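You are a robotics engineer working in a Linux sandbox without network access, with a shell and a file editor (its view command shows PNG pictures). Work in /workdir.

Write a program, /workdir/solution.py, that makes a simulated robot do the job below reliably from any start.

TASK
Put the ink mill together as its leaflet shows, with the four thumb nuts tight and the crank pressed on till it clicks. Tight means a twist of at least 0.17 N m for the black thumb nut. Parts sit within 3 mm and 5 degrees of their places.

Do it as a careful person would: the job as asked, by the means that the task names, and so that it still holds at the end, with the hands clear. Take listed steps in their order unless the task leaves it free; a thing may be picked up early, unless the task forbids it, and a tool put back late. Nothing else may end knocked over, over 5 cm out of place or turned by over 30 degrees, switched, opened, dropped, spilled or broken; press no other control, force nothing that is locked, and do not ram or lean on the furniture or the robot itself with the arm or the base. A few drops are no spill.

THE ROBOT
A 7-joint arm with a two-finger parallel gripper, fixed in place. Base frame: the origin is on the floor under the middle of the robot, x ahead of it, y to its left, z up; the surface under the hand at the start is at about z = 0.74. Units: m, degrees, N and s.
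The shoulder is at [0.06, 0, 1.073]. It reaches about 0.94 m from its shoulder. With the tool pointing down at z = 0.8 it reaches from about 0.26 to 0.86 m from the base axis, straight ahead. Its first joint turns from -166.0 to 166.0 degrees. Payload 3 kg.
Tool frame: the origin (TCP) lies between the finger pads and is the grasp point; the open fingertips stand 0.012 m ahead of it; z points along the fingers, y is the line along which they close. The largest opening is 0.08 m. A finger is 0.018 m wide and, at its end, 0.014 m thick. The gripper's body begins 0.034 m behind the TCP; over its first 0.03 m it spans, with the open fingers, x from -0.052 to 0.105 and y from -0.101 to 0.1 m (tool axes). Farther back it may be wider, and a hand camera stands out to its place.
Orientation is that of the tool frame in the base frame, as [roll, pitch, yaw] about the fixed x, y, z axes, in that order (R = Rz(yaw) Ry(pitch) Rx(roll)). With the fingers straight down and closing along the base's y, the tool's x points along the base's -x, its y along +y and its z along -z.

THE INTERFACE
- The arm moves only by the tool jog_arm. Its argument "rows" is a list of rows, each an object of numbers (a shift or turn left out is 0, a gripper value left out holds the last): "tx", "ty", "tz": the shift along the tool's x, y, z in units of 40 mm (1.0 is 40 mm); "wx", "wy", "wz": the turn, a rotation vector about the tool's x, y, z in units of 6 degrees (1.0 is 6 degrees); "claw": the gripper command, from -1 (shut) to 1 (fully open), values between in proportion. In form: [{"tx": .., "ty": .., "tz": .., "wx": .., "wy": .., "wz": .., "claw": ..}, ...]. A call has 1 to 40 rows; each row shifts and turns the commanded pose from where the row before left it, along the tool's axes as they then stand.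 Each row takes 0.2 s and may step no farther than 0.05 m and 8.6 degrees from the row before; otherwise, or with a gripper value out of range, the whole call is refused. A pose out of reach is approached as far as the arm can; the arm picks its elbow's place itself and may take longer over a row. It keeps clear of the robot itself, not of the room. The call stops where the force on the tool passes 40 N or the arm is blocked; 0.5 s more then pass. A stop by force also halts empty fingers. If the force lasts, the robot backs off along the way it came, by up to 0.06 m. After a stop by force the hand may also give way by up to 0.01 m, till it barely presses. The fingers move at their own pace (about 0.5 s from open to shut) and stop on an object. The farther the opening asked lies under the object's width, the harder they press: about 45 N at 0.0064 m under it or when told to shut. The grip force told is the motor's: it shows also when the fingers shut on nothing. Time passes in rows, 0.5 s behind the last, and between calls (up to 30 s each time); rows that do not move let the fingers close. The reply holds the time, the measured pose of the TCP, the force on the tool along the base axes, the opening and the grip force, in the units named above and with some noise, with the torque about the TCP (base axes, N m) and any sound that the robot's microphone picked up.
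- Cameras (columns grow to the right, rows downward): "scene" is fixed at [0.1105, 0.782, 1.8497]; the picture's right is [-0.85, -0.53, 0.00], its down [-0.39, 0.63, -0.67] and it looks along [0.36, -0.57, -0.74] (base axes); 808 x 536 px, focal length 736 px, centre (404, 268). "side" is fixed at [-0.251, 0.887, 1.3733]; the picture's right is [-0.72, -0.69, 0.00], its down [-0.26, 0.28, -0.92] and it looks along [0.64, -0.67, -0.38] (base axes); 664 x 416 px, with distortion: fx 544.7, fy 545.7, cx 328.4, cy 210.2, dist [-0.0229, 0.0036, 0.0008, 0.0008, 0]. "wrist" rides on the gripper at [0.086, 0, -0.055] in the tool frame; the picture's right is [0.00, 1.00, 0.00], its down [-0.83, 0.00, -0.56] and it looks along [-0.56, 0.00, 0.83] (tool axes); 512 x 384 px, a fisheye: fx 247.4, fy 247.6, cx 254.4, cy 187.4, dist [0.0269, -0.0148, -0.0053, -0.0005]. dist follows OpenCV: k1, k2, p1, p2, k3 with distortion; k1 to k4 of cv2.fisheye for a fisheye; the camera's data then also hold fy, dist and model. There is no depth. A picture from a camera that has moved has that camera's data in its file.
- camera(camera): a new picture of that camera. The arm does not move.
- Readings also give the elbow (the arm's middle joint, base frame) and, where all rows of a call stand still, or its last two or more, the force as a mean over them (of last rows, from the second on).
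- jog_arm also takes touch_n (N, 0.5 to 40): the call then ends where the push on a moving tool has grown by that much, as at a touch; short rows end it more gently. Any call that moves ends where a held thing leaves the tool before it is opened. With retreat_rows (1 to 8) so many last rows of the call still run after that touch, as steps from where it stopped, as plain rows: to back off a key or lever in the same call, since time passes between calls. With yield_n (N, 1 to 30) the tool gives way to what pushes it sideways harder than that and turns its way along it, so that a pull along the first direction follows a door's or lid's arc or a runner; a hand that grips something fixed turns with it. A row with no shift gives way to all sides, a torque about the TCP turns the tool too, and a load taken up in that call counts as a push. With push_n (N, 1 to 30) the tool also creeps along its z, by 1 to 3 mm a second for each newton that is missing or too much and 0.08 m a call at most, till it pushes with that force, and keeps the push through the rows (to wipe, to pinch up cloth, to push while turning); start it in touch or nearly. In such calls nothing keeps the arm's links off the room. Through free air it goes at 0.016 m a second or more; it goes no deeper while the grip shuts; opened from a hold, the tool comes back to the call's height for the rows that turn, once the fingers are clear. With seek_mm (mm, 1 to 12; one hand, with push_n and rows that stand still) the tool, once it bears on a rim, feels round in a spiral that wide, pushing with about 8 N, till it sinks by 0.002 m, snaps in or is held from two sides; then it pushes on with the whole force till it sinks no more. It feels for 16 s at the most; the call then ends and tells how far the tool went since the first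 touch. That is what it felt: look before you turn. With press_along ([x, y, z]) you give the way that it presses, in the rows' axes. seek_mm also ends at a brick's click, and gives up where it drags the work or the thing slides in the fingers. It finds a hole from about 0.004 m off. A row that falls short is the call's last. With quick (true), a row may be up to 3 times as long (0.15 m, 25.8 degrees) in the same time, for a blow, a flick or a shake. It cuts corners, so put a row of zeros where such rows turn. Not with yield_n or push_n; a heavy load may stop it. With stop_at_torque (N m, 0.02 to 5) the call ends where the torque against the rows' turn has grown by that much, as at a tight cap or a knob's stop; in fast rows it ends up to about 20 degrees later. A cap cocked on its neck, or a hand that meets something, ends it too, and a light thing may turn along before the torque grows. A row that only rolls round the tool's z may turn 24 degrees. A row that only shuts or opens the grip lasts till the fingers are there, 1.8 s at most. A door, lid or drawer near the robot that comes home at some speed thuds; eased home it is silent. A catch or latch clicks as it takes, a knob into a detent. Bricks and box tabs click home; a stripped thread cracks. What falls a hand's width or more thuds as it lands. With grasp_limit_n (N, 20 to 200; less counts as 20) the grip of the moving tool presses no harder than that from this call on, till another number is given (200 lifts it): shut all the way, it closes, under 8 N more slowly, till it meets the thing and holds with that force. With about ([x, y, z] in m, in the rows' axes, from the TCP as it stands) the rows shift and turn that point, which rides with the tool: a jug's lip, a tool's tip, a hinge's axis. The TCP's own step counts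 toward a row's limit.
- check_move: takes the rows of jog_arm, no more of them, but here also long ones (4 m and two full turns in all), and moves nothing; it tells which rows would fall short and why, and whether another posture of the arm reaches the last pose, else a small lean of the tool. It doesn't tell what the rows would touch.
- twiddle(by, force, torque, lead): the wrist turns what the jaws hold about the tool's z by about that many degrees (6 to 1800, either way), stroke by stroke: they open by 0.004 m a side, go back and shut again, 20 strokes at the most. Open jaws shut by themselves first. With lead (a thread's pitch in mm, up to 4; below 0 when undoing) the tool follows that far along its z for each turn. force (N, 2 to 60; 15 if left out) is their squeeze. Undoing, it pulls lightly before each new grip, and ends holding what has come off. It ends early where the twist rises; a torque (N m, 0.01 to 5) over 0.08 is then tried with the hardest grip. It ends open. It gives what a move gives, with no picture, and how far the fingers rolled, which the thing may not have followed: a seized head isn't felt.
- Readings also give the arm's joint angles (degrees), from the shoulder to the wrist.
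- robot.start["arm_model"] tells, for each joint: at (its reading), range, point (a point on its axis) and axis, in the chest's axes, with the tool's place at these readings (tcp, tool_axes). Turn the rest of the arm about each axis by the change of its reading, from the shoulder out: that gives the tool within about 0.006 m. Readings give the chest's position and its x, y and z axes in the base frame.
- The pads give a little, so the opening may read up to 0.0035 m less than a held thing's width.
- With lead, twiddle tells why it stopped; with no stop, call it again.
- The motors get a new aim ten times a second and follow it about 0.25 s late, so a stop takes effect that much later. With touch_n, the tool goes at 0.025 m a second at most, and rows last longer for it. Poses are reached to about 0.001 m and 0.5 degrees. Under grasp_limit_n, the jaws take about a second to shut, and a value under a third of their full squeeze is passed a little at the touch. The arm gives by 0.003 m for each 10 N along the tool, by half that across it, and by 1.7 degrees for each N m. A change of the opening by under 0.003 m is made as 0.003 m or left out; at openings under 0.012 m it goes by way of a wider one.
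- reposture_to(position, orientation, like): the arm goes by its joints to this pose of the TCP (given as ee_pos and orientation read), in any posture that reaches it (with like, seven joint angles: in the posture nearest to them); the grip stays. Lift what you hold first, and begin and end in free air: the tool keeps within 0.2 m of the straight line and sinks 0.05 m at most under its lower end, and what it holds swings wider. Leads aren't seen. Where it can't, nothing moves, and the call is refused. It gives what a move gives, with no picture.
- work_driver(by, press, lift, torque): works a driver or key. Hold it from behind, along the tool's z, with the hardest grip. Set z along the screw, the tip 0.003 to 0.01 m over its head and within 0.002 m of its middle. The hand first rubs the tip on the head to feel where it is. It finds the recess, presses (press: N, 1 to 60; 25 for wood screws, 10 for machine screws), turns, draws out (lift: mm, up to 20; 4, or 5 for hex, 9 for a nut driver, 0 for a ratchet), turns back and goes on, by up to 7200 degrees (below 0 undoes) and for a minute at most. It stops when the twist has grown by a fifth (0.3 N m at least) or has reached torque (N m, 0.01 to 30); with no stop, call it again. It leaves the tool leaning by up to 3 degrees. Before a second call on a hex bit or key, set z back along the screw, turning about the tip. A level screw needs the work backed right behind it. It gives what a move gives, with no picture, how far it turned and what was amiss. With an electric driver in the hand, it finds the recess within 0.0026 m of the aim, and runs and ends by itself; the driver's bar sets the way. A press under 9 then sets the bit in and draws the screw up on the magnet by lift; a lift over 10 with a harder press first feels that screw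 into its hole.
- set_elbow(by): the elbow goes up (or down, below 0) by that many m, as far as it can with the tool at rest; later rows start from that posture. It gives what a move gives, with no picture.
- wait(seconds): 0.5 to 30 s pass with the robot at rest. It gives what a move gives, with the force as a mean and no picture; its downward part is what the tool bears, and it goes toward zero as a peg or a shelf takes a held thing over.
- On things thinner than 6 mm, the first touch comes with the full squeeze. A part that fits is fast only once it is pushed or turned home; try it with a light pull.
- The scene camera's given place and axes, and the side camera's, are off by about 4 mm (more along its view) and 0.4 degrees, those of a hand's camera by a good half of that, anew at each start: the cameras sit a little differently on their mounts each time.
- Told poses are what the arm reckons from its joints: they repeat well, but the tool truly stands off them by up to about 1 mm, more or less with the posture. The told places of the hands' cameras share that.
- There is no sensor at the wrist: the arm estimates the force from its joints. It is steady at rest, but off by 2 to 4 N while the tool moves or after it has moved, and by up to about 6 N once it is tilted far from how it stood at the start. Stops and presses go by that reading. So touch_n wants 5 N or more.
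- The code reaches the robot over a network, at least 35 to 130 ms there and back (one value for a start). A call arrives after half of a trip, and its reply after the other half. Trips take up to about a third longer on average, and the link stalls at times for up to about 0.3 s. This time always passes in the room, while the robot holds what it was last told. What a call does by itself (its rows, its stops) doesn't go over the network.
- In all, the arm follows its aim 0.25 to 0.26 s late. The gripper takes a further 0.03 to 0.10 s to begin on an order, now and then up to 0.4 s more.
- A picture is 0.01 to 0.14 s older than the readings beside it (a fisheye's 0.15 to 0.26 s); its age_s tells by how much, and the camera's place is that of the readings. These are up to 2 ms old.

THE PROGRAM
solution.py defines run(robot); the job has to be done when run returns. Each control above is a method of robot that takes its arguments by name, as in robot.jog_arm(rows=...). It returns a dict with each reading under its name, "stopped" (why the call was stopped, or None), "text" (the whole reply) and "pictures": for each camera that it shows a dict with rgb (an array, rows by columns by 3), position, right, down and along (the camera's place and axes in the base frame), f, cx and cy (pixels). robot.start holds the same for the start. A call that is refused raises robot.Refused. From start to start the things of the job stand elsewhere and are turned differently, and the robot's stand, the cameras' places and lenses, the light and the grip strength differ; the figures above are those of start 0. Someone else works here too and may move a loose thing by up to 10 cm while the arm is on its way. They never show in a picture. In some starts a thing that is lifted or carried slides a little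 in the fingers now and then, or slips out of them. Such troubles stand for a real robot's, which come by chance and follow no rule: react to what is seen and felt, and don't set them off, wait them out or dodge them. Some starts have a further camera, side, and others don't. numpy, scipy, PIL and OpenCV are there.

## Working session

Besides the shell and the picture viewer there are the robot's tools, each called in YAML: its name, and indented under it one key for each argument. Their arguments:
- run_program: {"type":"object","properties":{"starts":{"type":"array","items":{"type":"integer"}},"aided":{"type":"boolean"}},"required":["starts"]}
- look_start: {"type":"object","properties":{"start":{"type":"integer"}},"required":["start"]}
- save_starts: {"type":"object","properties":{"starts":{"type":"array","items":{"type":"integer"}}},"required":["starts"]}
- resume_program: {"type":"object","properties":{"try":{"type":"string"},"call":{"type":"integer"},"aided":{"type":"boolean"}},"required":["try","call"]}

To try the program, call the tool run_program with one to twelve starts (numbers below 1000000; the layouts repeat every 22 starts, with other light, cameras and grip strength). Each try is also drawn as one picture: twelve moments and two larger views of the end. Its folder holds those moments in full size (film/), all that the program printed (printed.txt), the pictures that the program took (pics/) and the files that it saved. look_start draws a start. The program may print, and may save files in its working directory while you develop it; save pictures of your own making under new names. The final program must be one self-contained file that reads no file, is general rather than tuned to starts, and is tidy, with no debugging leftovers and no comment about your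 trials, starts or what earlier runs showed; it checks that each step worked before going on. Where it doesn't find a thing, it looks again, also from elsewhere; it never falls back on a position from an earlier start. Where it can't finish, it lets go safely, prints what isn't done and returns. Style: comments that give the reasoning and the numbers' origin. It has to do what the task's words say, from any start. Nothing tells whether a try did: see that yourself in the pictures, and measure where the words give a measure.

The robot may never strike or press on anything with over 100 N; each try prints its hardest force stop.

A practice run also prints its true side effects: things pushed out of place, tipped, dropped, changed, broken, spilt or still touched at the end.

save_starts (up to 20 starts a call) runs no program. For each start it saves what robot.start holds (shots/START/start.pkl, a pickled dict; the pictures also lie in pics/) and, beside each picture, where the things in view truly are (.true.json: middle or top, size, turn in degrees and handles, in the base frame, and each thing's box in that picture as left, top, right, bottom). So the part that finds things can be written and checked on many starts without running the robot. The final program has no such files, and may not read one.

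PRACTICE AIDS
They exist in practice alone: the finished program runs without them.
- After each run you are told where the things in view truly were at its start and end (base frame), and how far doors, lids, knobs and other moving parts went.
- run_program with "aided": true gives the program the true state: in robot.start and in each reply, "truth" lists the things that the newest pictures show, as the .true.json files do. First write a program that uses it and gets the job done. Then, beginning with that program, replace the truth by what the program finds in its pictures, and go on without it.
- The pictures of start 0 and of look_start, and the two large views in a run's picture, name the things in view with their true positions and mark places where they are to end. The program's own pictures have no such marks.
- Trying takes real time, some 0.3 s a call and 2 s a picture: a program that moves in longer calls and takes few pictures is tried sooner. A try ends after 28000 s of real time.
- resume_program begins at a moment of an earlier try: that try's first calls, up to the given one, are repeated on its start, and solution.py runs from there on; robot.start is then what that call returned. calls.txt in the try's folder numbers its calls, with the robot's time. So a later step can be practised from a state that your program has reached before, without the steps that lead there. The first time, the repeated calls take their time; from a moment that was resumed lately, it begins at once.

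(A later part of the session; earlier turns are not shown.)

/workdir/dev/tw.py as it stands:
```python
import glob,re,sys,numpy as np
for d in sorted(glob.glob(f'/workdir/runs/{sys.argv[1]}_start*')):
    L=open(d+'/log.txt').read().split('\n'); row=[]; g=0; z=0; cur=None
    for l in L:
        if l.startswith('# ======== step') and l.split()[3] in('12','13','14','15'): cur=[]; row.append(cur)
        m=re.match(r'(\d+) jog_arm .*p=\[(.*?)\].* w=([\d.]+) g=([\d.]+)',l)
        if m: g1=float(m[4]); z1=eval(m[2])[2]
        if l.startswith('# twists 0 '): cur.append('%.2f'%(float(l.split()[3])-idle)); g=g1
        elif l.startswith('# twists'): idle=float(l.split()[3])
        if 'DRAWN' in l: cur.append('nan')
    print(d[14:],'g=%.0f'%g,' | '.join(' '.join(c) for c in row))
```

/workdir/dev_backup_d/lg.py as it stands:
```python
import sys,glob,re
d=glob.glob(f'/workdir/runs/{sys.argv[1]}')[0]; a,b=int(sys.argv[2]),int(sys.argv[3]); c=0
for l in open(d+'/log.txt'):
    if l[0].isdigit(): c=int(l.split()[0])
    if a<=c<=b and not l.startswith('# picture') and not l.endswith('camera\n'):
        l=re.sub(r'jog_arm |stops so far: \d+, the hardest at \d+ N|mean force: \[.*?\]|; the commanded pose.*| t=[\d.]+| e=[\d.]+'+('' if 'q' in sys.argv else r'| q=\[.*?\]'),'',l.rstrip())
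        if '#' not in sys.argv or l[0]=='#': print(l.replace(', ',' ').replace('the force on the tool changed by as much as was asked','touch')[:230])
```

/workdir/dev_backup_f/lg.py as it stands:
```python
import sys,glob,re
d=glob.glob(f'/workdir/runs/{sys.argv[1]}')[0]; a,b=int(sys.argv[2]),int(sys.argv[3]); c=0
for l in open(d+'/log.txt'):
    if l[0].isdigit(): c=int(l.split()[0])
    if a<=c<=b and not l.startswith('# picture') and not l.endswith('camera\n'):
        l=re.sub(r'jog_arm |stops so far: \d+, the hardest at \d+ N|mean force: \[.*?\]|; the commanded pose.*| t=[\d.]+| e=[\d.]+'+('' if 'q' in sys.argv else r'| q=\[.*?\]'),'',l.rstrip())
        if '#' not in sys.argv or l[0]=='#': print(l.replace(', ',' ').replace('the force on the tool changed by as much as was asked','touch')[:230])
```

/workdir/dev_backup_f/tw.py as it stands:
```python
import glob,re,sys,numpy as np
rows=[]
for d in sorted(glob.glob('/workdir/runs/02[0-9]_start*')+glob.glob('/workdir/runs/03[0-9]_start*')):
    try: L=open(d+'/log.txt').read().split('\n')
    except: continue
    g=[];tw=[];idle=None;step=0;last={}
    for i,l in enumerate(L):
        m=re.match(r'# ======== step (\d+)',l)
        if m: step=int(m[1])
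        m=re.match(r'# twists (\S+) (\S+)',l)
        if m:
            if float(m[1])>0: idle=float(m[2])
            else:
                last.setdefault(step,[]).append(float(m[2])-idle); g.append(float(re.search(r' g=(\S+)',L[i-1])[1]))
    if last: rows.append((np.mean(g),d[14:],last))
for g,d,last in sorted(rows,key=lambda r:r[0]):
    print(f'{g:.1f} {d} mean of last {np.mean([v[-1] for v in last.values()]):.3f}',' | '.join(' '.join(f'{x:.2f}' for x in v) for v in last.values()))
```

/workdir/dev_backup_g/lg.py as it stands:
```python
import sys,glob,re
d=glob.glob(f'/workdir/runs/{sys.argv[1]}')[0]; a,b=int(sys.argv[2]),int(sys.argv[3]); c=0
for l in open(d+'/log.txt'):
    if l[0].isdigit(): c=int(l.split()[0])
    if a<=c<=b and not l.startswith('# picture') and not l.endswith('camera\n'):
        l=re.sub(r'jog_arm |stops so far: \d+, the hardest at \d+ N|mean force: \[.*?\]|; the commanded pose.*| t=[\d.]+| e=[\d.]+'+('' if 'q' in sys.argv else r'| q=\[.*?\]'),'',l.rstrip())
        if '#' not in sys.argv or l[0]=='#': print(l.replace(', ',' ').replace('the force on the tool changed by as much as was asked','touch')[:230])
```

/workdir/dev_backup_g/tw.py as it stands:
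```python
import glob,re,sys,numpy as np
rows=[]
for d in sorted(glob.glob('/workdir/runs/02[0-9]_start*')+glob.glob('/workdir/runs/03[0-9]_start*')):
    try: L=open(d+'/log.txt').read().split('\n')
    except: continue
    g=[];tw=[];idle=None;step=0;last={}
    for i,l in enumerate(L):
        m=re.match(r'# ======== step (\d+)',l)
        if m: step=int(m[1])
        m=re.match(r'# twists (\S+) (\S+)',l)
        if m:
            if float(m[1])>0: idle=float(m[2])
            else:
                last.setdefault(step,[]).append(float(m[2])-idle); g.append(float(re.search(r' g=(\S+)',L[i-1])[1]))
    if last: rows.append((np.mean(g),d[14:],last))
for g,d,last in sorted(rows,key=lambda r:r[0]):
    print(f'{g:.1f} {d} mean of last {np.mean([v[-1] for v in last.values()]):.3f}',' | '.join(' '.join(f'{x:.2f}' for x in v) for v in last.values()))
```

run_program:
  starts: [114,115,116,117,118,119,120,121,122,123,124,125]

```text
start 114: the program ran to its end; ended at 1133 s after 706 calls; force stops 0; side effects: none; picture: runs/038_start114/film.png
truly, at the start (base frame, m): blue catch dish middle [0.456, -0.443, 0.748], turned 36.0 degrees; brass bearing block middle [0.589, -0.031, 0.751], turned 171.0 degrees; brass bearing block middle [0.774, -0.134, 0.751], turned -164.0 degrees; brass bearing block middle [0.661, 0.01, 0.751], turned -63.0 degrees; brass bearing block middle [0.574, -0.386, 0.751], turned -19.0 degrees; brass bearing block middle [0.785, 0.01, 0.751], turned 134.0 degrees; brass bearing block middle [0.38, 0.004, 0.751], turned -87.0 degrees; white roller middle [0.65, -0.404, 0.764], turned -159.0 degrees; white roller middle [0.766, -0.361, 0.764], turned -159.0 degrees; grey drive roller middle [0.708, -0.39, 0.764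], turned 20.0 degrees; cap bar middle [0.61, 0.284, 0.751], turned -91.0 degrees; cap bar middle [0.643, 0.174, 0.751], turned 153.0 degrees; copper hopper middle [0.88, 0.159, 0.758], turned -104.0 degrees; red gear guard middle [0.646, -0.525, 0.777], turned -98.0 degrees; black thumb nut middle [0.478, -0.11, 0.748], turned -84.0 degrees; black thumb nut middle [0.61, 0.02, 0.748], turned 133.0 degrees
truly, at the end (base frame, m): blue catch dish middle [0.631, -0.17, 0.76], turned -90.0 degrees; brass bearing block middle [0.704, -0.116, 0.797], turned -90.0 degrees; brass bearing block middle [0.63, -0.116, 0.797], turned -90.0 degrees; brass bearing block middle [0.667, -0.224, 0.797], turned -90.0 degrees; brass bearing block middle [0.63, -0.224, 0.797], turned -90.0 degrees; brass bearing block middle [0.667, -0.116, 0.797], turned 90.0 degrees; brass bearing block middle [0.704, -0.224, 0.797], turned -90.0 degrees; white roller middle [0.704, -0.162, 0.802], turned 180.0 degrees; white roller middle [0.63, -0.163, 0.802], turned 180.0 degrees; grey drive roller middle [0.666, -0.17, 0.802], turned 180.0 degrees; cap bar middle [0.667, -0.116, 0.819], turned 90.0 degrees; cap bar middle [0.668, -0.224, 0.819], turned -90.0 degrees; copper hopper middle [0.686, -0.17, 0.839], turned -90.0 degrees; red gear guard middle [0.667, -0.092, 0.789], turned -90.0 degrees; black thumb nut middle [0.601, -0.224, 0.829], turned 122.0 degrees; black thumb nut middle [0.601, -0.116, 0.829], turned 33.0 degrees

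start 115: the program ran to its end; ended at 1274 s after 819 calls; force stops 0; side effects: none; picture: runs/038_start115/film.png
truly, at the start (base frame, m): blue catch dish middle [0.542, -0.292, 0.748], turned -4.0 degrees; brass bearing block middle [0.565, -0.197, 0.751], turned -151.0 degrees; brass bearing block middle [0.597, 0.235, 0.751], turned 80.0 degrees; brass bearing block middle [0.504, -0.133, 0.751], turned -60.0 degrees; brass bearing block middle [0.578, 0.027, 0.751], turned 159.0 degrees; brass bearing block middle [0.702, 0.013, 0.751], turned 123.0 degrees; brass bearing block middle [0.57, 0.17, 0.751], turned -167.0 degrees; white roller middle [0.682, -0.331, 0.764], turned -178.0 degrees; white roller middle [0.806, -0.327, 0.764], turned -178.0 degrees; grey drive roller middle [0.741, -0.337, 0.764], turned 2.0 degrees; cap bar middle [0.77, -0.083, 0.751], turned 4.0 degrees; cap bar middle [0.633, 0.081, 0.751], turned 1.0 degrees; copper hopper middle [0.797, 0.133, 0.758], turned -94.0 degrees; red gear guard middle [0.715, -0.459, 0.777], turned -84.0 degrees; black thumb nut middle [0.683, 0.288, 0.748], turned -115.0 degrees; black thumb nut middle [0.487, -0.183, 0.748], turned 126.0 degrees
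truly, at the end (base frame, m): blue catch dish middle [0.63, -0.119, 0.76], turned 90.0 degrees; brass bearing block middle [0.63, -0.066, 0.797], turned 90.0 degrees; brass bearing block middle [0.704, -0.174, 0.797], turned -90.0 degrees; brass bearing block middle [0.63, -0.174, 0.797], turned -90.0 degrees; brass bearing block middle [0.667, -0.174, 0.797], turned 90.0 degrees; brass bearing block middle [0.667, -0.065, 0.797], turned 90.0 degrees; brass bearing block middle [0.704, -0.065, 0.797], turned -90.0 degrees; white roller middle [0.704, -0.111, 0.802], turned -180.0 degrees; white roller middle [0.63, -0.112, 0.802], turned 180.0 degrees; grey drive roller middle [0.667, -0.119, 0.802], turned -180.0 degrees; cap bar middle [0.666, -0.066, 0.819], turned 90.0 degrees; cap bar middle [0.666, -0.173, 0.819], turned -90.0 degrees; copper hopper middle [0.685, -0.12, 0.839], turned -90.0 degrees; red gear guard middle [0.668, -0.041, 0.79], turned -90.0 degrees; black thumb nut middle [0.601, -0.066, 0.829], turned 97.0 degrees; black thumb nut middle [0.733, -0.066, 0.829], turned -113.0 degrees

start 116: the program ran to its end; ended at 1285 s after 761 calls; force stops 0; side effects: none; picture: runs/038_start116/film.png
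truly, at the start (base frame, m): blue catch dish middle [0.467, -0.242, 0.748], turned 144.0 degrees; brass bearing block middle [0.574, -0.229, 0.751], turned -32.0 degrees; brass bearing block middle [0.78, -0.02, 0.751], turned 103.0 degrees; brass bearing block middle [0.772, 0.083, 0.751], turned -141.0 degrees; brass bearing block middle [0.386, 0.091, 0.751], turned -41.0 degrees; brass bearing block middle [0.506, 0.133, 0.751], turned 136.0 degrees; brass bearing block middle [0.518, -0.107, 0.751], turned -67.0 degrees; white roller middle [0.644, -0.318, 0.764], turned -162.0 degrees; white roller middle [0.762, -0.28, 0.764], turned -162.0 degrees; grey drive roller middle [0.703, -0.307, 0.764], turned 18.0 degrees; cap bar middle [0.518, -0.015, 0.751], turned -60.0 degrees; cap bar middle [0.638, 0.139, 0.751], turned 0.0 degrees; copper hopper middle [0.714, 0.274, 0.758], turned 100.0 degrees; red gear guard middle [0.694, -0.454, 0.777], turned -110.0 degrees; black thumb nut middle [0.526, 0.309, 0.748], turned 17.0 degrees; black thumb nut middle [0.626, 0.35, 0.748], turned -41.0 degrees
truly, at the end (base frame, m): blue catch dish middle [0.631, -0.121, 0.76], turned 90.0 degrees; brass bearing block middle [0.667, -0.066, 0.797], turned -90.0 degrees; brass bearing block middle [0.704, -0.065, 0.797], turned 90.0 degrees; brass bearing block middle [0.63, -0.065, 0.797], turned 90.0 degrees; brass bearing block middle [0.667, -0.174, 0.797], turned -90.0 degrees; brass bearing block middle [0.704, -0.174, 0.797], turned 90.0 degrees; brass bearing block middle [0.63, -0.173, 0.797], turned -90.0 degrees; white roller middle [0.704, -0.111, 0.802], turned -180.0 degrees; white roller middle [0.63, -0.113, 0.802], turned 180.0 degrees; grey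 drive roller middle [0.667, -0.119, 0.802], turned -180.0 degrees; cap bar middle [0.667, -0.174, 0.819], turned 90.0 degrees; cap bar middle [0.667, -0.065, 0.819], turned -90.0 degrees; copper hopper middle [0.686, -0.119, 0.839], turned 90.0 degrees; red gear guard middle [0.667, -0.041, 0.79], turned -90.0 degrees; black thumb nut middle [0.733, -0.174, 0.829], turned -111.0 degrees; black thumb nut middle [0.601, -0.066, 0.829], turned 100.0 degrees

start 117: the program ran to its end; ended at 1255 s after 744 calls; force stops 0; side effects: none; picture: runs/038_start117/film.png
truly, at the start (base frame, m): blue catch dish middle [0.822, -0.019, 0.748], turned -61.0 degrees; brass bearing block middle [0.825, 0.375, 0.751], turned 106.0 degrees; brass bearing block middle [0.515, 0.468, 0.751], turned -44.0 degrees; brass bearing block middle [0.355, 0.491, 0.751], turned -106.0 degrees; brass bearing block middle [0.342, 0.596, 0.751], turned 48.0 degrees; brass bearing block middle [0.754, 0.455, 0.751], turned -43.0 degrees; brass bearing block middle [0.344, 0.422, 0.751], turned 138.0 degrees; white roller middle [0.773, 0.174, 0.764], turned -135.0 degrees; white roller middle [0.861, 0.261, 0.764], turned -135.0 degrees; grey drive roller middle [0.821, 0.21, 0.764], turned 44.0 degrees; cap bar middle [0.48, 0.409, 0.751], turned -155.0 degrees; cap bar middle [0.652, 0.515, 0.751], turned -100.0 degrees; copper hopper middle [0.518, 0.613, 0.758], turned -44.0 degrees; red gear guard middle [0.927, 0.096, 0.777], turned -70.0 degrees; black thumb nut middle [0.193, 0.525, 0.748], turned -3.0 degrees; black thumb nut middle [0.48, 0.551, 0.748], turned 144.0 degrees
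truly, at the end (base frame, m): blue catch dish middle [0.636, 0.324, 0.76], turned -45.0 degrees; brass bearing block middle [0.598, 0.364, 0.797], turned -45.0 degrees; brass bearing block middle [0.701, 0.313, 0.797], turned -45.0 degrees; brass bearing block middle [0.727, 0.34, 0.797], turned -45.0 degrees; brass bearing block middle [0.65, 0.415, 0.797], turned -45.0 degrees; brass bearing block middle [0.624, 0.389, 0.797], turned -45.0 degrees; brass bearing block middle [0.675, 0.287, 0.797], turned -45.0 degrees; white roller middle [0.683, 0.383, 0.802], turned -134.0 degrees; white roller middle [0.632, 0.331, 0.802], turned -135.0 degrees; grey drive roller middle [0.662, 0.351, 0.802], turned -135.0 degrees; cap bar middle [0.701, 0.314, 0.819], turned 135.0 degrees; cap bar middle [0.625, 0.389, 0.819], turned 135.0 degrees; copper hopper middle [0.676, 0.365, 0.839], turned -45.0 degrees; red gear guard middle [0.607, 0.406, 0.789], turned -45.0 degrees; black thumb nut middle [0.747, 0.36, 0.829], turned 128.0 degrees; black thumb nut middle [0.654, 0.267, 0.829], turned 93.0 degrees

start 118: the program ran to its end; ended at 1830 s after 1231 calls; force stops 5, the hardest at 53 N; side effects: none; picture: runs/038_start118/film.png
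truly, at the start (base frame, m): blue catch dish middle [0.461, -0.481, 0.748], turned 0.0 degrees; brass bearing block middle [0.533, -0.285, 0.751], turned -18.0 degrees; brass bearing block middle [0.671, 0.161, 0.751], turned 152.0 degrees; brass bearing block middle [0.483, -0.006, 0.751], turned 1.0 degrees; brass bearing block middle [0.798, -0.202, 0.751], turned 71.0 degrees; brass bearing block middle [0.69, 0.057, 0.751], turned 139.0 degrees; brass bearing block middle [0.43, 0.004, 0.751], turned -156.0 degrees; white roller middle [0.645, -0.446, 0.764], turned -150.0 degrees; white roller middle [0.752, -0.384, 0.764], turned -150.0 degrees; grey drive roller middle [0.7, -0.423, 0.764], turned 29.0 degrees; cap bar middle [0.563, -0.139, 0.751], turned -19.0 degrees; cap bar middle [0.727, -0.005, 0.751], turned 0.0 degrees; copper hopper middle [0.774, -0.039, 0.758], turned -90.0 degrees; red gear guard middle [0.705, -0.59, 0.777], turned -108.0 degrees; black thumb nut middle [0.409, -0.281, 0.748], turned -97.0 degrees; black thumb nut middle [0.573, 0.022, 0.748], turned -111.0 degrees
truly, at the end (base frame, m): blue catch dish middle [0.63, -0.22, 0.76], turned 90.0 degrees; brass bearing block middle [0.63, -0.274, 0.797], turned 89.0 degrees; brass bearing block middle [0.667, -0.165, 0.797], turned 90.0 degrees; brass bearing block middle [0.667, -0.274, 0.797], turned 90.0 degrees; brass bearing block middle [0.63, -0.166, 0.797], turned 90.0 degrees; brass bearing block middle [0.704, -0.166, 0.797], turned 90.0 degrees; brass bearing block middle [0.704, -0.274, 0.797], turned 90.0 degrees; white roller middle [0.63, -0.212, 0.802], turned -1.0 degrees; white roller middle [0.704, -0.212, 0.802], turned -180.0 degrees; grey drive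 roller middle [0.666, -0.219, 0.802], turned 180.0 degrees; cap bar middle [0.667, -0.165, 0.819], turned -90.0 degrees; cap bar middle [0.667, -0.273, 0.819], turned -90.0 degrees; copper hopper middle [0.685, -0.219, 0.839], turned -90.0 degrees; red gear guard middle [0.668, -0.142, 0.79], turned -90.0 degrees; black thumb nut middle [0.601, -0.274, 0.829], turned 104.0 degrees; black thumb nut middle [0.733, -0.274, 0.829], turned -69.0 degrees

start 119: the program ran to its end; ended at 688 s after 358 calls; force stops 0; side effects: none; picture: runs/038_start119/film.png
truly, at the start (base frame, m): blue catch dish middle [0.476, -0.098, 0.748], turned -36.0 degrees; brass bearing block middle [0.544, 0.024, 0.751], turned -90.0 degrees; brass bearing block middle [0.591, 0.287, 0.751], turned 28.0 degrees; brass bearing block middle [0.707, 0.133, 0.751], turned -165.0 degrees; brass bearing block middle [0.515, 0.222, 0.751], turned -120.0 degrees; brass bearing block middle [0.721, 0.377, 0.751], turned 72.0 degrees; brass bearing block middle [0.796, 0.195, 0.751], turned 167.0 degrees; white roller middle [0.602, -0.227, 0.764], turned 168.0 degrees; white roller middle [0.723, -0.254, 0.764], turned 168.0 degrees; grey drive roller middle [0.658, -0.248, 0.764], turned -13.0 degrees; cap bar middle [0.343, 0.085, 0.751], turned -61.0 degrees; cap bar middle [0.639, 0.209, 0.751], turned -10.0 degrees; copper hopper middle [0.84, 0.307, 0.758], turned 102.0 degrees; red gear guard middle [0.744, -0.389, 0.777], turned -64.0 degrees; black thumb nut middle [0.519, 0.065, 0.748], turned 160.0 degrees; black thumb nut middle [0.495, 0.266, 0.748], turned -79.0 degrees
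truly, at the end (base frame, m): blue catch dish middle [0.631, -0.019, 0.76], turned -90.0 degrees; brass bearing block middle [0.667, 0.034, 0.797], turned -90.0 degrees; brass bearing block middle [0.63, -0.074, 0.797], turned 90.0 degrees; brass bearing block middle [0.704, -0.074, 0.797], turned -90.0 degrees; brass bearing block middle [0.667, -0.073, 0.797], turned 90.0 degrees; brass bearing block middle [0.704, 0.034, 0.797], turned 90.0 degrees; brass bearing block middle [0.63, 0.034, 0.797], turned 91.0 degrees; white roller middle [0.631, -0.014, 0.802], turned 180.0 degrees; white roller middle [0.705, -0.014, 0.802], turned 180.0 degrees; grey drive roller middle [0.662, -0.248, 0.764], turned 168.0 degrees; cap bar middle [0.343, 0.085, 0.751], turned -61.0 degrees; cap bar middle [0.639, 0.209, 0.751], turned -10.0 degrees; copper hopper middle [0.84, 0.307, 0.758], turned 102.0 degrees; red gear guard middle [0.744, -0.389, 0.777], turned -64.0 degrees; black thumb nut middle [0.519, 0.065, 0.748], turned 160.0 degrees; black thumb nut middle [0.495, 0.266, 0.748], turned -79.0 degrees
Stopped (drive roller: none is to be seen). Not fitted: drive roller, cap bar, cap bar, thumb nut, thumb nut, thumb nut, thumb nut, hopper, guard, crank

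start 120: the program ran to its end; ended at 1264 s after 782 calls; force stops 1, the hardest at 40 N; side effects: none; picture: runs/038_start120/film.png
truly, at the start (base frame, m): blue catch dish middle [0.381, 0.287, 0.748], turned -178.0 degrees; brass bearing block middle [0.517, 0.361, 0.751], turned 105.0 degrees; brass bearing block middle [0.31, 0.836, 0.751], turned -62.0 degrees; brass bearing block middle [0.264, 0.553, 0.751], turned -25.0 degrees; brass bearing block middle [0.32, 0.495, 0.751], turned 125.0 degrees; brass bearing block middle [0.292, 0.372, 0.751], turned -58.0 degrees; brass bearing block middle [0.162, 0.711, 0.751], turned -58.0 degrees; white roller middle [0.62, 0.391, 0.764], turned -124.0 degrees; white roller middle [0.691, 0.493, 0.764], turned -124.0 degrees; grey drive roller middle [0.66, 0.435, 0.764], turned 55.0 degrees; cap bar middle [0.294, 0.642, 0.751], turned -46.0 degrees; cap bar middle [0.12, 0.802, 0.751], turned 150.0 degrees; copper hopper middle [0.489, 0.697, 0.758], turned -44.0 degrees; red gear guard middle [0.83, 0.411, 0.777], turned -24.0 degrees; black thumb nut middle [0.18, 0.647, 0.748], turned 26.0 degrees; black thumb nut middle [0.348, 0.744, 0.748], turned -131.0 degrees
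truly, at the end (base frame, m): blue catch dish middle [0.461, 0.502, 0.76], turned 135.0 degrees; brass bearing block middle [0.447, 0.566, 0.797], turned -45.0 degrees; brass bearing block middle [0.421, 0.54, 0.797], turned -45.0 degrees; brass bearing block middle [0.55, 0.516, 0.797], turned -45.0 degrees; brass bearing block middle [0.498, 0.463, 0.797], turned -45.0 degrees; brass bearing block middle [0.523, 0.49, 0.797], turned 135.0 degrees; brass bearing block middle [0.473, 0.593, 0.797], turned 135.0 degrees; white roller middle [0.506, 0.56, 0.802], turned -135.0 degrees; white roller middle [0.454, 0.506, 0.802], turned -135.0 degrees; grey drive roller middle [0.485, 0.528, 0.802], turned -135.0 degrees; cap bar middle [0.525, 0.491, 0.819], turned 135.0 degrees; cap bar middle [0.448, 0.567, 0.819], turned 135.0 degrees; copper hopper middle [0.499, 0.541, 0.839], turned 135.0 degrees; red gear guard middle [0.431, 0.584, 0.79], turned -45.0 degrees; black thumb nut middle [0.494, 0.613, 0.829], turned 28.0 degrees; black thumb nut middle [0.401, 0.52, 0.829], turned -130.0 degrees

start 121: the program ran to its end; ended at 1221 s after 754 calls; force stops 0; side effects: none; picture: runs/038_start121/film.png
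truly, at the start (base frame, m): blue catch dish middle [0.481, -0.565, 0.748], turned -145.0 degrees; brass bearing block middle [0.578, -0.318, 0.751], turned 104.0 degrees; brass bearing block middle [0.586, 0.021, 0.751], turned 95.0 degrees; brass bearing block middle [0.639, 0.149, 0.751], turned 69.0 degrees; brass bearing block middle [0.709, 0.165, 0.751], turned 130.0 degrees; brass bearing block middle [0.804, -0.227, 0.751], turned 132.0 degrees; brass bearing block middle [0.482, -0.014, 0.751], turned 178.0 degrees; white roller middle [0.641, -0.432, 0.764], turned -178.0 degrees; white roller middle [0.765, -0.429, 0.764], turned -178.0 degrees; grey drive roller middle [0.701, -0.438, 0.764], turned 1.0 degrees; cap bar middle [0.409, 0.124, 0.751], turned 55.0 degrees; cap bar middle [0.835, 0.11, 0.751], turned 178.0 degrees; copper hopper middle [0.778, -0.089, 0.758], turned -72.0 degrees; red gear guard middle [0.749, -0.563, 0.777], turned -86.0 degrees; black thumb nut middle [0.651, -0.017, 0.748], turned 168.0 degrees; black thumb nut middle [0.704, 0.063, 0.748], turned -70.0 degrees
truly, at the end (base frame, m): blue catch dish middle [0.63, -0.22, 0.76], turned 90.0 degrees; brass bearing block middle [0.63, -0.274, 0.797], turned 90.0 degrees; brass bearing block middle [0.704, -0.274, 0.797], turned -91.0 degrees; brass bearing block middle [0.704, -0.165, 0.797], turned 90.0 degrees; brass bearing block middle [0.667, -0.165, 0.797], turned 90.0 degrees; brass bearing block middle [0.63, -0.166, 0.797], turned 90.0 degrees; brass bearing block middle [0.667, -0.274, 0.797], turned 90.0 degrees; white roller middle [0.705, -0.211, 0.802], turned 180.0 degrees; white roller middle [0.631, -0.212, 0.802], turned 180.0 degrees; grey drive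 roller middle [0.667, -0.219, 0.802], turned -180.0 degrees; cap bar middle [0.667, -0.165, 0.819], turned 90.0 degrees; cap bar middle [0.666, -0.274, 0.819], turned 90.0 degrees; copper hopper middle [0.686, -0.22, 0.839], turned -90.0 degrees; red gear guard middle [0.667, -0.141, 0.79], turned -90.0 degrees; black thumb nut middle [0.601, -0.274, 0.829], turned 162.0 degrees; black thumb nut middle [0.733, -0.166, 0.829], turned -48.0 degrees

start 122: the program ran to its end; ended at 1374 s after 822 calls; force stops 0; side effects: none; picture: runs/038_start122/film.png
truly, at the start (base frame, m): blue catch dish middle [0.851, -0.298, 0.748], turned -120.0 degrees; brass bearing block middle [0.638, -0.022, 0.751], turned -80.0 degrees; brass bearing block middle [0.428, 0.364, 0.751], turned 128.0 degrees; brass bearing block middle [0.465, 0.235, 0.751], turned -59.0 degrees; brass bearing block middle [0.829, -0.085, 0.751], turned -147.0 degrees; brass bearing block middle [0.586, 0.32, 0.751], turned -85.0 degrees; brass bearing block middle [0.651, 0.217, 0.751], turned 10.0 degrees; white roller middle [0.634, -0.128, 0.764], turned 172.0 degrees; white roller middle [0.756, -0.145, 0.764], turned 172.0 degrees; grey drive roller middle [0.691, -0.144, 0.764], turned -9.0 degrees; cap bar middle [0.494, 0.131, 0.751], turned -94.0 degrees; cap bar middle [0.642, 0.48, 0.751], turned -55.0 degrees; copper hopper middle [0.709, 0.284, 0.758], turned -86.0 degrees; red gear guard middle [0.618, -0.299, 0.777], turned -95.0 degrees; black thumb nut middle [0.408, 0.185, 0.748], turned 89.0 degrees; black thumb nut middle [0.736, 0.399, 0.748], turned 69.0 degrees
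truly, at the end (base frame, m): blue catch dish middle [0.63, 0.081, 0.76], turned -90.0 degrees; brass bearing block middle [0.63, 0.134, 0.797], turned 90.0 degrees; brass bearing block middle [0.704, 0.026, 0.797], turned -90.0 degrees; brass bearing block middle [0.667, 0.026, 0.797], turned -90.0 degrees; brass bearing block middle [0.667, 0.135, 0.797], turned -90.0 degrees; brass bearing block middle [0.63, 0.026, 0.797], turned -90.0 degrees; brass bearing block middle [0.704, 0.135, 0.797], turned -90.0 degrees; white roller middle [0.631, 0.087, 0.802], turned -180.0 degrees; white roller middle [0.705, 0.089, 0.802], turned -180.0 degrees; grey drive roller middle [0.667, 0.081, 0.802], turned -180.0 degrees; cap bar middle [0.667, 0.134, 0.819], turned 90.0 degrees; cap bar middle [0.667, 0.026, 0.819], turned -90.0 degrees; copper hopper middle [0.686, 0.081, 0.839], turned -90.0 degrees; red gear guard middle [0.667, 0.159, 0.79], turned -90.0 degrees; black thumb nut middle [0.601, 0.026, 0.829], turned 52.0 degrees; black thumb nut middle [0.601, 0.134, 0.829], turned -170.0 degrees

start 123: the program ran to its end; ended at 1240 s after 757 calls; force stops 0; side effects: none; picture: runs/038_start123/film.png
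truly, at the start (base frame, m): blue catch dish middle [0.546, -0.34, 0.748], turned 140.0 degrees; brass bearing block middle [0.506, -0.231, 0.751], turned -7.0 degrees; brass bearing block middle [0.705, 0.161, 0.751], turned 39.0 degrees; brass bearing block middle [0.589, 0.021, 0.751], turned -141.0 degrees; brass bearing block middle [0.575, 0.255, 0.751], turned -35.0 degrees; brass bearing block middle [0.416, 0.233, 0.751], turned -173.0 degrees; brass bearing block middle [0.793, -0.173, 0.751], turned 116.0 degrees; white roller middle [0.668, -0.333, 0.764], turned -167.0 degrees; white roller middle [0.789, -0.305, 0.764], turned -167.0 degrees; grey drive roller middle [0.727, -0.327, 0.764], turned 12.0 degrees; cap bar middle [0.661, 0.065, 0.751], turned -179.0 degrees; cap bar middle [0.457, 0.084, 0.751], turned -99.0 degrees; copper hopper middle [0.783, 0.094, 0.758], turned -86.0 degrees; red gear guard middle [0.797, -0.485, 0.777], turned -123.0 degrees; black thumb nut middle [0.799, -0.074, 0.748], turned -94.0 degrees; black thumb nut middle [0.473, -0.021, 0.748], turned 142.0 degrees
truly, at the end (base frame, m): blue catch dish middle [0.629, -0.12, 0.76], turned -90.0 degrees; brass bearing block middle [0.667, -0.174, 0.797], turned -90.0 degrees; brass bearing block middle [0.704, -0.174, 0.797], turned 90.0 degrees; brass bearing block middle [0.704, -0.066, 0.797], turned -90.0 degrees; brass bearing block middle [0.667, -0.066, 0.797], turned -90.0 degrees; brass bearing block middle [0.63, -0.174, 0.797], turned 90.0 degrees; brass bearing block middle [0.63, -0.066, 0.797], turned 90.0 degrees; white roller middle [0.704, -0.112, 0.802], turned -180.0 degrees; white roller middle [0.631, -0.113, 0.802], turned 180.0 degrees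; grey drive roller middle [0.667, -0.12, 0.802], turned -180.0 degrees; cap bar middle [0.668, -0.066, 0.819], turned -90.0 degrees; cap bar middle [0.668, -0.175, 0.819], turned 90.0 degrees; copper hopper middle [0.687, -0.12, 0.839], turned -90.0 degrees; red gear guard middle [0.667, -0.042, 0.79], turned -90.0 degrees; black thumb nut middle [0.601, -0.066, 0.829], turned -76.0 degrees; black thumb nut middle [0.733, -0.066, 0.829], turned -48.0 degrees

start 124: the program ran to its end; ended at 1457 s after 939 calls; force stops 0; side effects: none; picture: runs/038_start124/film.png
truly, at the start (base frame, m): blue catch dish middle [0.472, 0.241, 0.748], turned 87.0 degrees; brass bearing block middle [0.393, 0.321, 0.751], turned 164.0 degrees; brass bearing block middle [0.283, 0.675, 0.751], turned 95.0 degrees; brass bearing block middle [0.234, 0.352, 0.751], turned -178.0 degrees; brass bearing block middle [0.258, 0.451, 0.751], turned -4.0 degrees; brass bearing block middle [0.462, 0.763, 0.751], turned 119.0 degrees; brass bearing block middle [0.491, 0.598, 0.751], turned 34.0 degrees; white roller middle [0.69, 0.314, 0.764], turned -145.0 degrees; white roller middle [0.793, 0.384, 0.764], turned -145.0 degrees; grey drive roller middle [0.743, 0.341, 0.764], turned 34.0 degrees; cap bar middle [0.393, 0.608, 0.751], turned 53.0 degrees; cap bar middle [0.418, 0.451, 0.751], turned 36.0 degrees; copper hopper middle [0.39, 0.793, 0.758], turned 58.0 degrees; red gear guard middle [0.762, 0.14, 0.777], turned -34.0 degrees; black thumb nut middle [0.454, 0.516, 0.748], turned -103.0 degrees; black thumb nut middle [0.247, 0.578, 0.748], turned -128.0 degrees
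truly, at the end (base frame, m): blue catch dish middle [0.531, 0.43, 0.76], turned 135.0 degrees; brass bearing block middle [0.595, 0.419, 0.797], turned 135.0 degrees; brass bearing block middle [0.569, 0.393, 0.797], turned 135.0 degrees; brass bearing block middle [0.518, 0.496, 0.797], turned -45.0 degrees; brass bearing block middle [0.621, 0.446, 0.797], turned -45.0 degrees; brass bearing block middle [0.492, 0.469, 0.797], turned -45.0 degrees; brass bearing block middle [0.544, 0.522, 0.797], turned 135.0 degrees; white roller middle [0.577, 0.49, 0.802], turned -135.0 degrees; white roller middle [0.525, 0.437, 0.802], turned -135.0 degrees; grey drive roller middle [0.556, 0.458, 0.802], turned -135.0 degrees; cap bar middle [0.594, 0.419, 0.819], turned 135.0 degrees; cap bar middle [0.518, 0.496, 0.819], turned -45.0 degrees; copper hopper middle [0.569, 0.471, 0.839], turned -45.0 degrees; red gear guard middle [0.501, 0.513, 0.79], turned -45.0 degrees; black thumb nut middle [0.472, 0.449, 0.829], turned 165.0 degrees; black thumb nut middle [0.565, 0.542, 0.829], turned 53.0 degrees

start 125: the program ran to its end; ended at 1172 s after 721 calls; force stops 0; side effects: none; picture: runs/038_start125/film.png
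truly, at the start (base frame, m): blue catch dish middle [0.583, 0.109, 0.748], turned 170.0 degrees; brass bearing block middle [0.595, 0.231, 0.751], turned 36.0 degrees; brass bearing block middle [0.492, 0.245, 0.751], turned 84.0 degrees; brass bearing block middle [0.288, 0.533, 0.751], turned 61.0 degrees; brass bearing block middle [0.572, 0.274, 0.751], turned -1.0 degrees; brass bearing block middle [0.435, 0.525, 0.751], turned 3.0 degrees; brass bearing block middle [0.719, 0.458, 0.751], turned 99.0 degrees; white roller middle [0.704, 0.265, 0.764], turned -125.0 degrees; white roller middle [0.776, 0.365, 0.764], turned -125.0 degrees; grey drive roller middle [0.745, 0.308, 0.764], turned 54.0 degrees; cap bar middle [0.383, 0.502, 0.751], turned 40.0 degrees; cap bar middle [0.469, 0.582, 0.751], turned 59.0 degrees; copper hopper middle [0.506, 0.701, 0.758], turned -48.0 degrees; red gear guard middle [0.927, 0.24, 0.777], turned -14.0 degrees; black thumb nut middle [0.283, 0.68, 0.748], turned -39.0 degrees; black thumb nut middle [0.22, 0.474, 0.748], turned -127.0 degrees
truly, at the end (base frame, m): blue catch dish middle [0.565, 0.396, 0.76], turned -45.0 degrees; brass bearing block middle [0.579, 0.487, 0.797], turned 135.0 degrees; brass bearing block middle [0.63, 0.384, 0.797], turned 135.0 degrees; brass bearing block middle [0.656, 0.41, 0.797], turned -45.0 degrees; brass bearing block middle [0.553, 0.46, 0.797], turned -45.0 degrees; brass bearing block middle [0.604, 0.357, 0.797], turned -45.0 degrees; white roller middle [0.612, 0.455, 0.802], turned -135.0 degrees; white roller middle [0.561, 0.401, 0.802], turned -135.0 degrees; grey drive roller middle [0.591, 0.422, 0.802], turned -135.0 degrees; cap bar middle [0.553, 0.46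, 0.819], turned -45.0 degrees; cap bar middle [0.63, 0.384, 0.819], turned -45.0 degrees; copper hopper middle [0.605, 0.436, 0.839], turned 135.0 degrees; red gear guard middle [0.537, 0.478, 0.79], turned -45.0 degrees; black thumb nut middle [0.677, 0.431, 0.829], turned 83.0 degrees; black thumb nut middle [0.583, 0.337, 0.829], turned -5.0 degrees; black thumb nut middle [0.6, 0.507, 0.829], turned 107.0 degrees
```

```bash
cd /workdir/dev && python tw.py 038; python lg.py 038_start119 0 24 '#' | cut -c1-150; grep -n "step [789] " ../runs/038_start119/log.txt; python lg.py 038_start119 130 360 '#' | cut -c1-170 | head -150
```

```text
038_start114 g=42 0.29 | 0.24 | 0.28 | 0.24
038_start115 g=33 -0.04 0.25 | 0.01 0.23 | 0.21 | 0.22
038_start116 g=40 0.23 | 0.23 | 0.23 | 0.27
038_start117 g=31 0.26 | 0.20 | 0.25 | 0.25
038_start118 g=38 0.22 | -0.05 0.11 0.16 0.31 | 0.11 0.07 0.21 | 0.13 0.05 0.20
038_start119 g=0 
038_start120 g=43 0.26 | 0.27 | 0.26 | 0.23
038_start121 g=41 0.20 | 0.19 | 0.22 | 0.21
038_start122 g=39 0.17 | 0.25 | 0.23 | 0.21
038_start123 g=44 0.29 | 0.29 | 0.25 | 0.20
038_start124 g=38 0.20 | 0.18 | 0.15 0.20 | 0.17 0.13 0.23
038_start125 g=38 0.33 | 0.29 | 0.42 | 0.29
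# from above 0.699 [0.606 -1.98] [0.594 -1.01]
# calibrated [2.0 -1.5 3.1 | -0.2 0.0 -0.0] 0.723
# leaflet 0.99 [0.175 0.00112]
# elbow 0.0371
# edges ([0.39 3.47e-18] [-0.42 5.2e-17] [-2.22e-16 -0.555])
# found white roller 0.969 [-0.0673 -0.215 0.0237] 0
# found thumb nut 0.963 [-0.146 0.0845 -9.5e-05] 0
# found thumb nut 0.953 [-0.0727 0.373 -0.000134] 0
# found thumb nut 0.92 [-0.173 0.286 -0.00015] 0
# found cap bar 0.913 [-0.324 0.105 -0.000165] 0
# found cap bar 0.891 [-0.0271 0.228 0.000321] 0
# found thumb nut 0.885 [-0.228 0.423 -0.000202] 0
# found bearing block 0.878 [-0.122 0.0434 -7.67e-05] 0
# found bearing block 0.875 [0.0402 0.152 -4.17e-05] 0
# found hopper 0.854 [0.173 0.326 -2.21e-05] 0
# found bearing block 0.831 [0.129 0.214 -2.3e-05] 0
# found bearing block 0.816 [0.0528 0.395 -6.34e-06] 0
# found bearing block 0.808 [-0.0752 0.306 -0.000119] 0
# found dish 0.803 [-0.191 -0.0797 -0.000305] 0
# found guard 0.8 [0.0742 -0.368 8.97e-05] 0
# found crank 0.798 [-0.139 -0.387 0.00652] 0
# found white roller 0.794 [0.0537 -0.241 0.0238] 0
# found bearing block 0.706 [-0.152 0.242 -0.000133] 0
# found white roller 0.563 [-0.00921 -0.227 0.0237] 0
# found drive roller 0.243 [-0.0441 0.643 0.0235] 0
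# found thumb nut 0.22 [-0.0604 -0.155 -8.7e-06] 0
# found thumb nut 0.21 [-0.0522 -0.0777 -2.32e-05] 0
# found crank 0.203 [-0.158 0.501 0.00631] 0
# ======== step 0 call 23 cpu 22.9
288:# ======== step 7 call 151 cpu 53.7
319:# ======== step 8 call 165 cpu 56.7
351:# ======== step 9 call 181 cpu 59.9
# found drive roller 0.207 [0.121 0.522 0.0236] 0
# found drive roller 0.202 [-0.0222 0.438 0.0236] 0
# close look bearing block 0.943 [-2.1 -0.7 -0.0 | -0.0 0.0 0.4]
# take 3.93 True 0.0148 0.034 [0.756 14.9 0.766 -11.4 -21.1 61.7] skew 24 [9.59e-11 0 26.8]
# gripped 0.0142 [-0.2 -2.8 -3.1 | -0.0 -0.3 -0.1]
# or slid 0.357 0.752 [-3.1 -0.6 0.4 | -2.1 0.1 1.4] SLID
# in hand 0.0142 0.752 [-3.1 -0.6 0.4 | -2.1 0.1 1.4]
# or slid 0.767 0.851 [0.8 -0.3 -0.6 | -1.4 -1.6 -0.5]
# in hand 0.0142 0.767 [-0.2 -0.1 0.0 | -0.2 -0.1 0.1]
# frame 0.692 [0.3 -0.2 -0.6 | -0.0 0.0 -0.0]
# felt -0.565 [-0.7 0.1 0.6 | 0.3 0.2 -0.1] [0.9 0 2.2]
# frame 0.733 [0.2 -0.3 -0.4 | -0.1 0.0 -0.0]
# seated 0.901 0.891 (0.915 0.721) [-0.8 0.1 0.9 | -0.2 -0.0 1.5]
# ======== step 7 call 151 cpu 53.7
# close look white roller 0.877 [-0.2 -0.3 0.0 | -0.0 -0.0 0.4]
# found drive roller 0.249 [-0.00309 -0.171 0.0237] 0
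# take 0.547 True 0.0364 0.05 [0.71 -21.1 0.768 0 -0 99.1] skew 2.36e-16 [4 1.11e-13 4]
# gripped 0.0352 [0.0 0.3 -0.4 | -0.3 0.1 0.1]
# or slid 0.763 0.774 [-1.8 -0.4 0.9 | 0.1 -0.1 0.0]
# in hand 0.0352 0.763 [-1.7 -0.4 0.9 | 0.0 -0.0 0.0]
# or slid 0.738 0.766 [-0.1 0.1 0.0 | 0.0 -0.1 -0.2]
# in hand 0.0352 0.738 [-0.1 0.1 0.0 | -0.0 -0.1 -0.1]
# frame 0.74 [-0.3 -0.4 0.4 | 0.0 0.0 0.0]
# felt -1.36 [0.0 -1.1 1.4 | -0.1 -0.1 0.2] [1.1 1.9 -3.9]
# frame 0.734 [0.0 -0.3 0.5 | -0.0 0.0 0.0]
# seated 0.888 -1.28 (0.941 0.911) [0.8 -0.9 -1.3 | -0.1 -0.0 -0.1]
# ======== step 8 call 165 cpu 56.7
# close look white roller 0.869 [0.2 0.6 -0.0 | -0.0 -0.0 0.0]
# take 1.25 True 0.0364 0.05 [0.589 -23 0.768 0 -0 101] skew 5.93e-24 [4 -2.22e-13 4]
# gripped 0.0352 [0.6 0.3 -0.4 | -0.2 -0.3 -0.0]
# or slid 0.8 0.795 [-1.0 -0.3 0.8 | 0.1 0.0 -0.1]
# in hand 0.0352 0.8 [-1.0 -0.2 0.8 | 0.0 0.0 -0.2]
# or slid 0.786 0.79 [-0.1 -0.1 0.0 | 0.1 -0.1 0.1]
# in hand 0.0352 0.786 [-0.1 -0.1 0.0 | 0.0 -0.1 0.1]
# frame 0.721 [-0.5 0.2 0.1 | 0.0 0.1 0.0]
# felt -0.869 [0.3 -0.6 0.9 | 0.2 0.2 0.1] [0.4 1.9 -1.8]
# frame 0.688 [-0.3 0.5 0.1 | 0.1 0.1 -0.0]
# seated 0.865 -1.05 (0.92 0.91) [0.8 -1.1 -1.1 | -0.1 -0.0 -0.1]
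# ======== step 9 call 181 cpu 59.9
# found drive roller 0.228 [-0.0185 0.649 0.0185] 0
# found drive roller 0.226 [0.097 -0.227 0.0185] 0
# found drive roller 0.209 [-0.0575 0.444 0.0236] 0
# found drive roller 0.204 [-0.128 0.506 0.0182] 0
# found drive roller 0.263 [0.0396 -0.171 0.0237] 0
# TROUBLE none is to be seen
# found drive roller 0.301 [-0.0649 0.665 0.0182] 0
# found drive roller 0.27 [-0.0163 0.654 0.0235] 5.97
# found drive roller 0.215 [0.0983 -0.205 0.0185] 0
# found drive roller 0.237 [-0.132 0.51 0.0235] 0
# found drive roller 0.294 [0.0393 -0.169 0.0184] 0
# found drive roller 0.282 [-0.0248 -0.158 0.0239] 0
# TROUBLE none is to be seen
# found drive roller 0.258 [-0.0322 0.652 0.0182] 0
# found drive roller 0.202 [0.151 0.491 0.0183] 0
# found drive roller 0.238 [0.1 -0.205 0.0187] 0
# found drive roller 0.273 [0.0426 -0.172 0.0237] 0
# TROUBLE none is to be seen
# found drive roller 0.234 [-0.0155 0.653 0.0184] 0
# found drive roller 0.235 [-0.0527 0.443 0.0236] 0
# found drive roller 0.303 [0.0421 -0.172 0.0237] 0
# TROUBLE none is to be seen
```

```bash
cd /workdir/dev && cat off.py; grep -n "SURE\b.*=\|LIKELY.*=\|FAINT.*=" p*.py | head -5; sed -n '/^def colour\|^COLOURS\|^PAINT/,+40p' p3_find.py | head -5; grep -n "dull" p*.py; grep -n "camera$" ../runs/038_start119/log.txt | head -30 | tr '\n' ' '
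```

```text
import json,pickle,time,sys,glob,os
exec(''.join(open(f'/workdir/dev/{f}').read() for f in ('p1_geom.py','p2_shapes.py','p3_find.py','p4_arm.py','p5_plan.py','p6_job.py','x_dev.py')))
def note(*a): print('#',*map(_fmt,a))
def sketch(*a): pass
def grid(ims,cols):
    ims=list(ims)
    while len(ims)%cols: ims.append(np.zeros_like(ims[0]))
    return np.vstack([np.hstack(ims[i:i+cols]) for i in range(0,len(ims),cols)])
def show(ims,cols,name='a'): cv2.imwrite(f'/workdir/pics/{name}.png',grid(ims,cols)[...,::-1])
def rundir(r): return glob.glob(f'/workdir/runs/{r}*')[0]
def job_at(r,n):
    j=Job.__new__(Job); load_state(j,f'{rundir(r)}/state{n}.pkl'); return j
def pic(r,c,j=None,width=None):
    j=j or job_at(r,0)
    if width is None:
        width=0.08
        for l in open(rundir(r)+'/log.txt'):
            if l[0].isdigit() and int(l.split()[0])<c and ' w=' in l: width=float(l.split(' w=')[1].split()[0])
    j.arm=type('A',(),dict(width=width))
    return j.view(pickle.load(open(f'{rundir(r)}/c{c:03d}.pkl','rb')))
def ortho(v,T,hx,hy,s=0.2,gain=1.8,tick=10):
    """plane z=0 of T; picture right=+x, up=+y; mm"""
    g=np.mgrid[-hx:hx:s,hy:-hy:-s].T; P=apply(T,np.dstack([g,0*g[...,0]])*MM)
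    im=np.clip(v.sample(v.project(P),v.rgb.astype(np.float32))*gain,0,255).astype(np.uint8).copy()
    for i in range(-int(hx/tick),int(hx/tick)+1):
        u=int(round((hx+i*tick)/s)); cv2.putText(im,str(i*tick),(u-8,10),0,0.33,(255,255,0),1)
        for j in range(-int(hy/tick),int(hy/tick)+1):
            w=int(round((hy-j*tick)/s)); cv2.circle(im,(u,w),1,(255,0,255) if i and j else (255,255,0),-1)
            if i==0: cv2.putText(im,str(j*tick),(0,w+3),0,0.33,(255,255,0),1)
    return im
def close(v,at,half,n=450,gain=1.5,items=(),cover=()):
    c=v.project(np.array(at)); r=half*v.focal[0]/np.linalg.norm(at-v.eye); k=n/2/r
    M=np.array([[k,0,n/2-k*c[0]],[0,k,n/2-k*c[1]]]); im=np.clip(cv2.warpAffine(v.rgb,M,(n,n),flags=cv2.INTER_CUBIC)*float(gain),0,255).astype(np.uint8)
    for sh,T in items:
        e=Edges(v,sh,T,2,[*v.cover,*cover])
        if not len(e.points): continue
        for p,m,s in zip(v.project(apply(T,e.points))*k+M[:,2],e.misses(T),e.strength):
            cv2.circle(im,(int(p[0]*16),int(p[1]*16)),10,(0,255,255) if abs(m)<1 and s>6 else (255,0,0),-1,cv2.LINE_AA,4)
    return im
KN=dict(dish=DISH,block=BLOCK,white=ROLLER,grey=DRIVE,bar=BAR,nut=NUT,hopper=HOPPER,guard=GUARD)
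def truth(i):
    seen={}
    for c in ['scene','wrist','side']:
        for t in json.load(open(f'/workdir/shots/{i}/pics/000_{c}.true.json'))['things']: seen[tuple(t['centre'])]=t
    out=[]
    for t in seen.values():
        k=t['name'].split()[-1]; x,y,z=t['centre']; a=t['yaw']
        if k=='roller':
            k=t['name'].split()[0]
            if k=='white': T=shift(x,y,.7637)@turn(EZ,a+180)@shift(0,-0.0065,0)
            else: T=shift(x,y,.7637)@turn(EZ,a)@shift(0,0.001,0)
        else: T=shift(x,y,.74)@turn(EZ,a+90)
        out.append((KN[k],T))
    return out
fmt=_fmt
p3_find.py:207:SURE, LIKELY, FAINT = 0.55, 0.33, 0.2
p6_job.py:246:            clear = studied or mark > 0.9 * SURE and len(part.failed) % 2 == 0
p6_old.py:6:LIKELY = 0.33
COLOURS = {
    "green": ((100, 180), (0.16, 1), (0, 9)),
    "blue": ((205, 240), (0.22, 1), (0.2, 9)),
    "brass": ((31, 62), (0.25, 1), (0.2, 9)),
    "brown": ((10, 32), (0.25, 0.78), (0.15, 1.0)),
p2_shapes.py:72:    s = Shape(1.5, "dull" if drive else "white")
p3_find.py:23:    "dull": ((-60, 300), (0, 0.2), (0, 1.3)),
p3_find.py:291:    return (np.sum(shows(view, "dull", pixels)) + 1) / (len(pixels) + 1)
2:2 camera 5:4 camera 7:6 camera 9:8 camera 11:10 camera 17:13 camera 19:15 camera 21:17 camera 23:19 camera 25:21 camera 27:23 camera 54:25 camera 63:30 camera 67:32 camera 79:39 camera 85:41 camera 94:46 camera 98:48 camera 108:54 camera 114:56 camera 123:61 camera 127:63 camera 139:71 camera 145:73 camera 154:78 camera 158:80 camera 169:87 camera 176:89 camera 178:91 camera 180:93 camera 
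```

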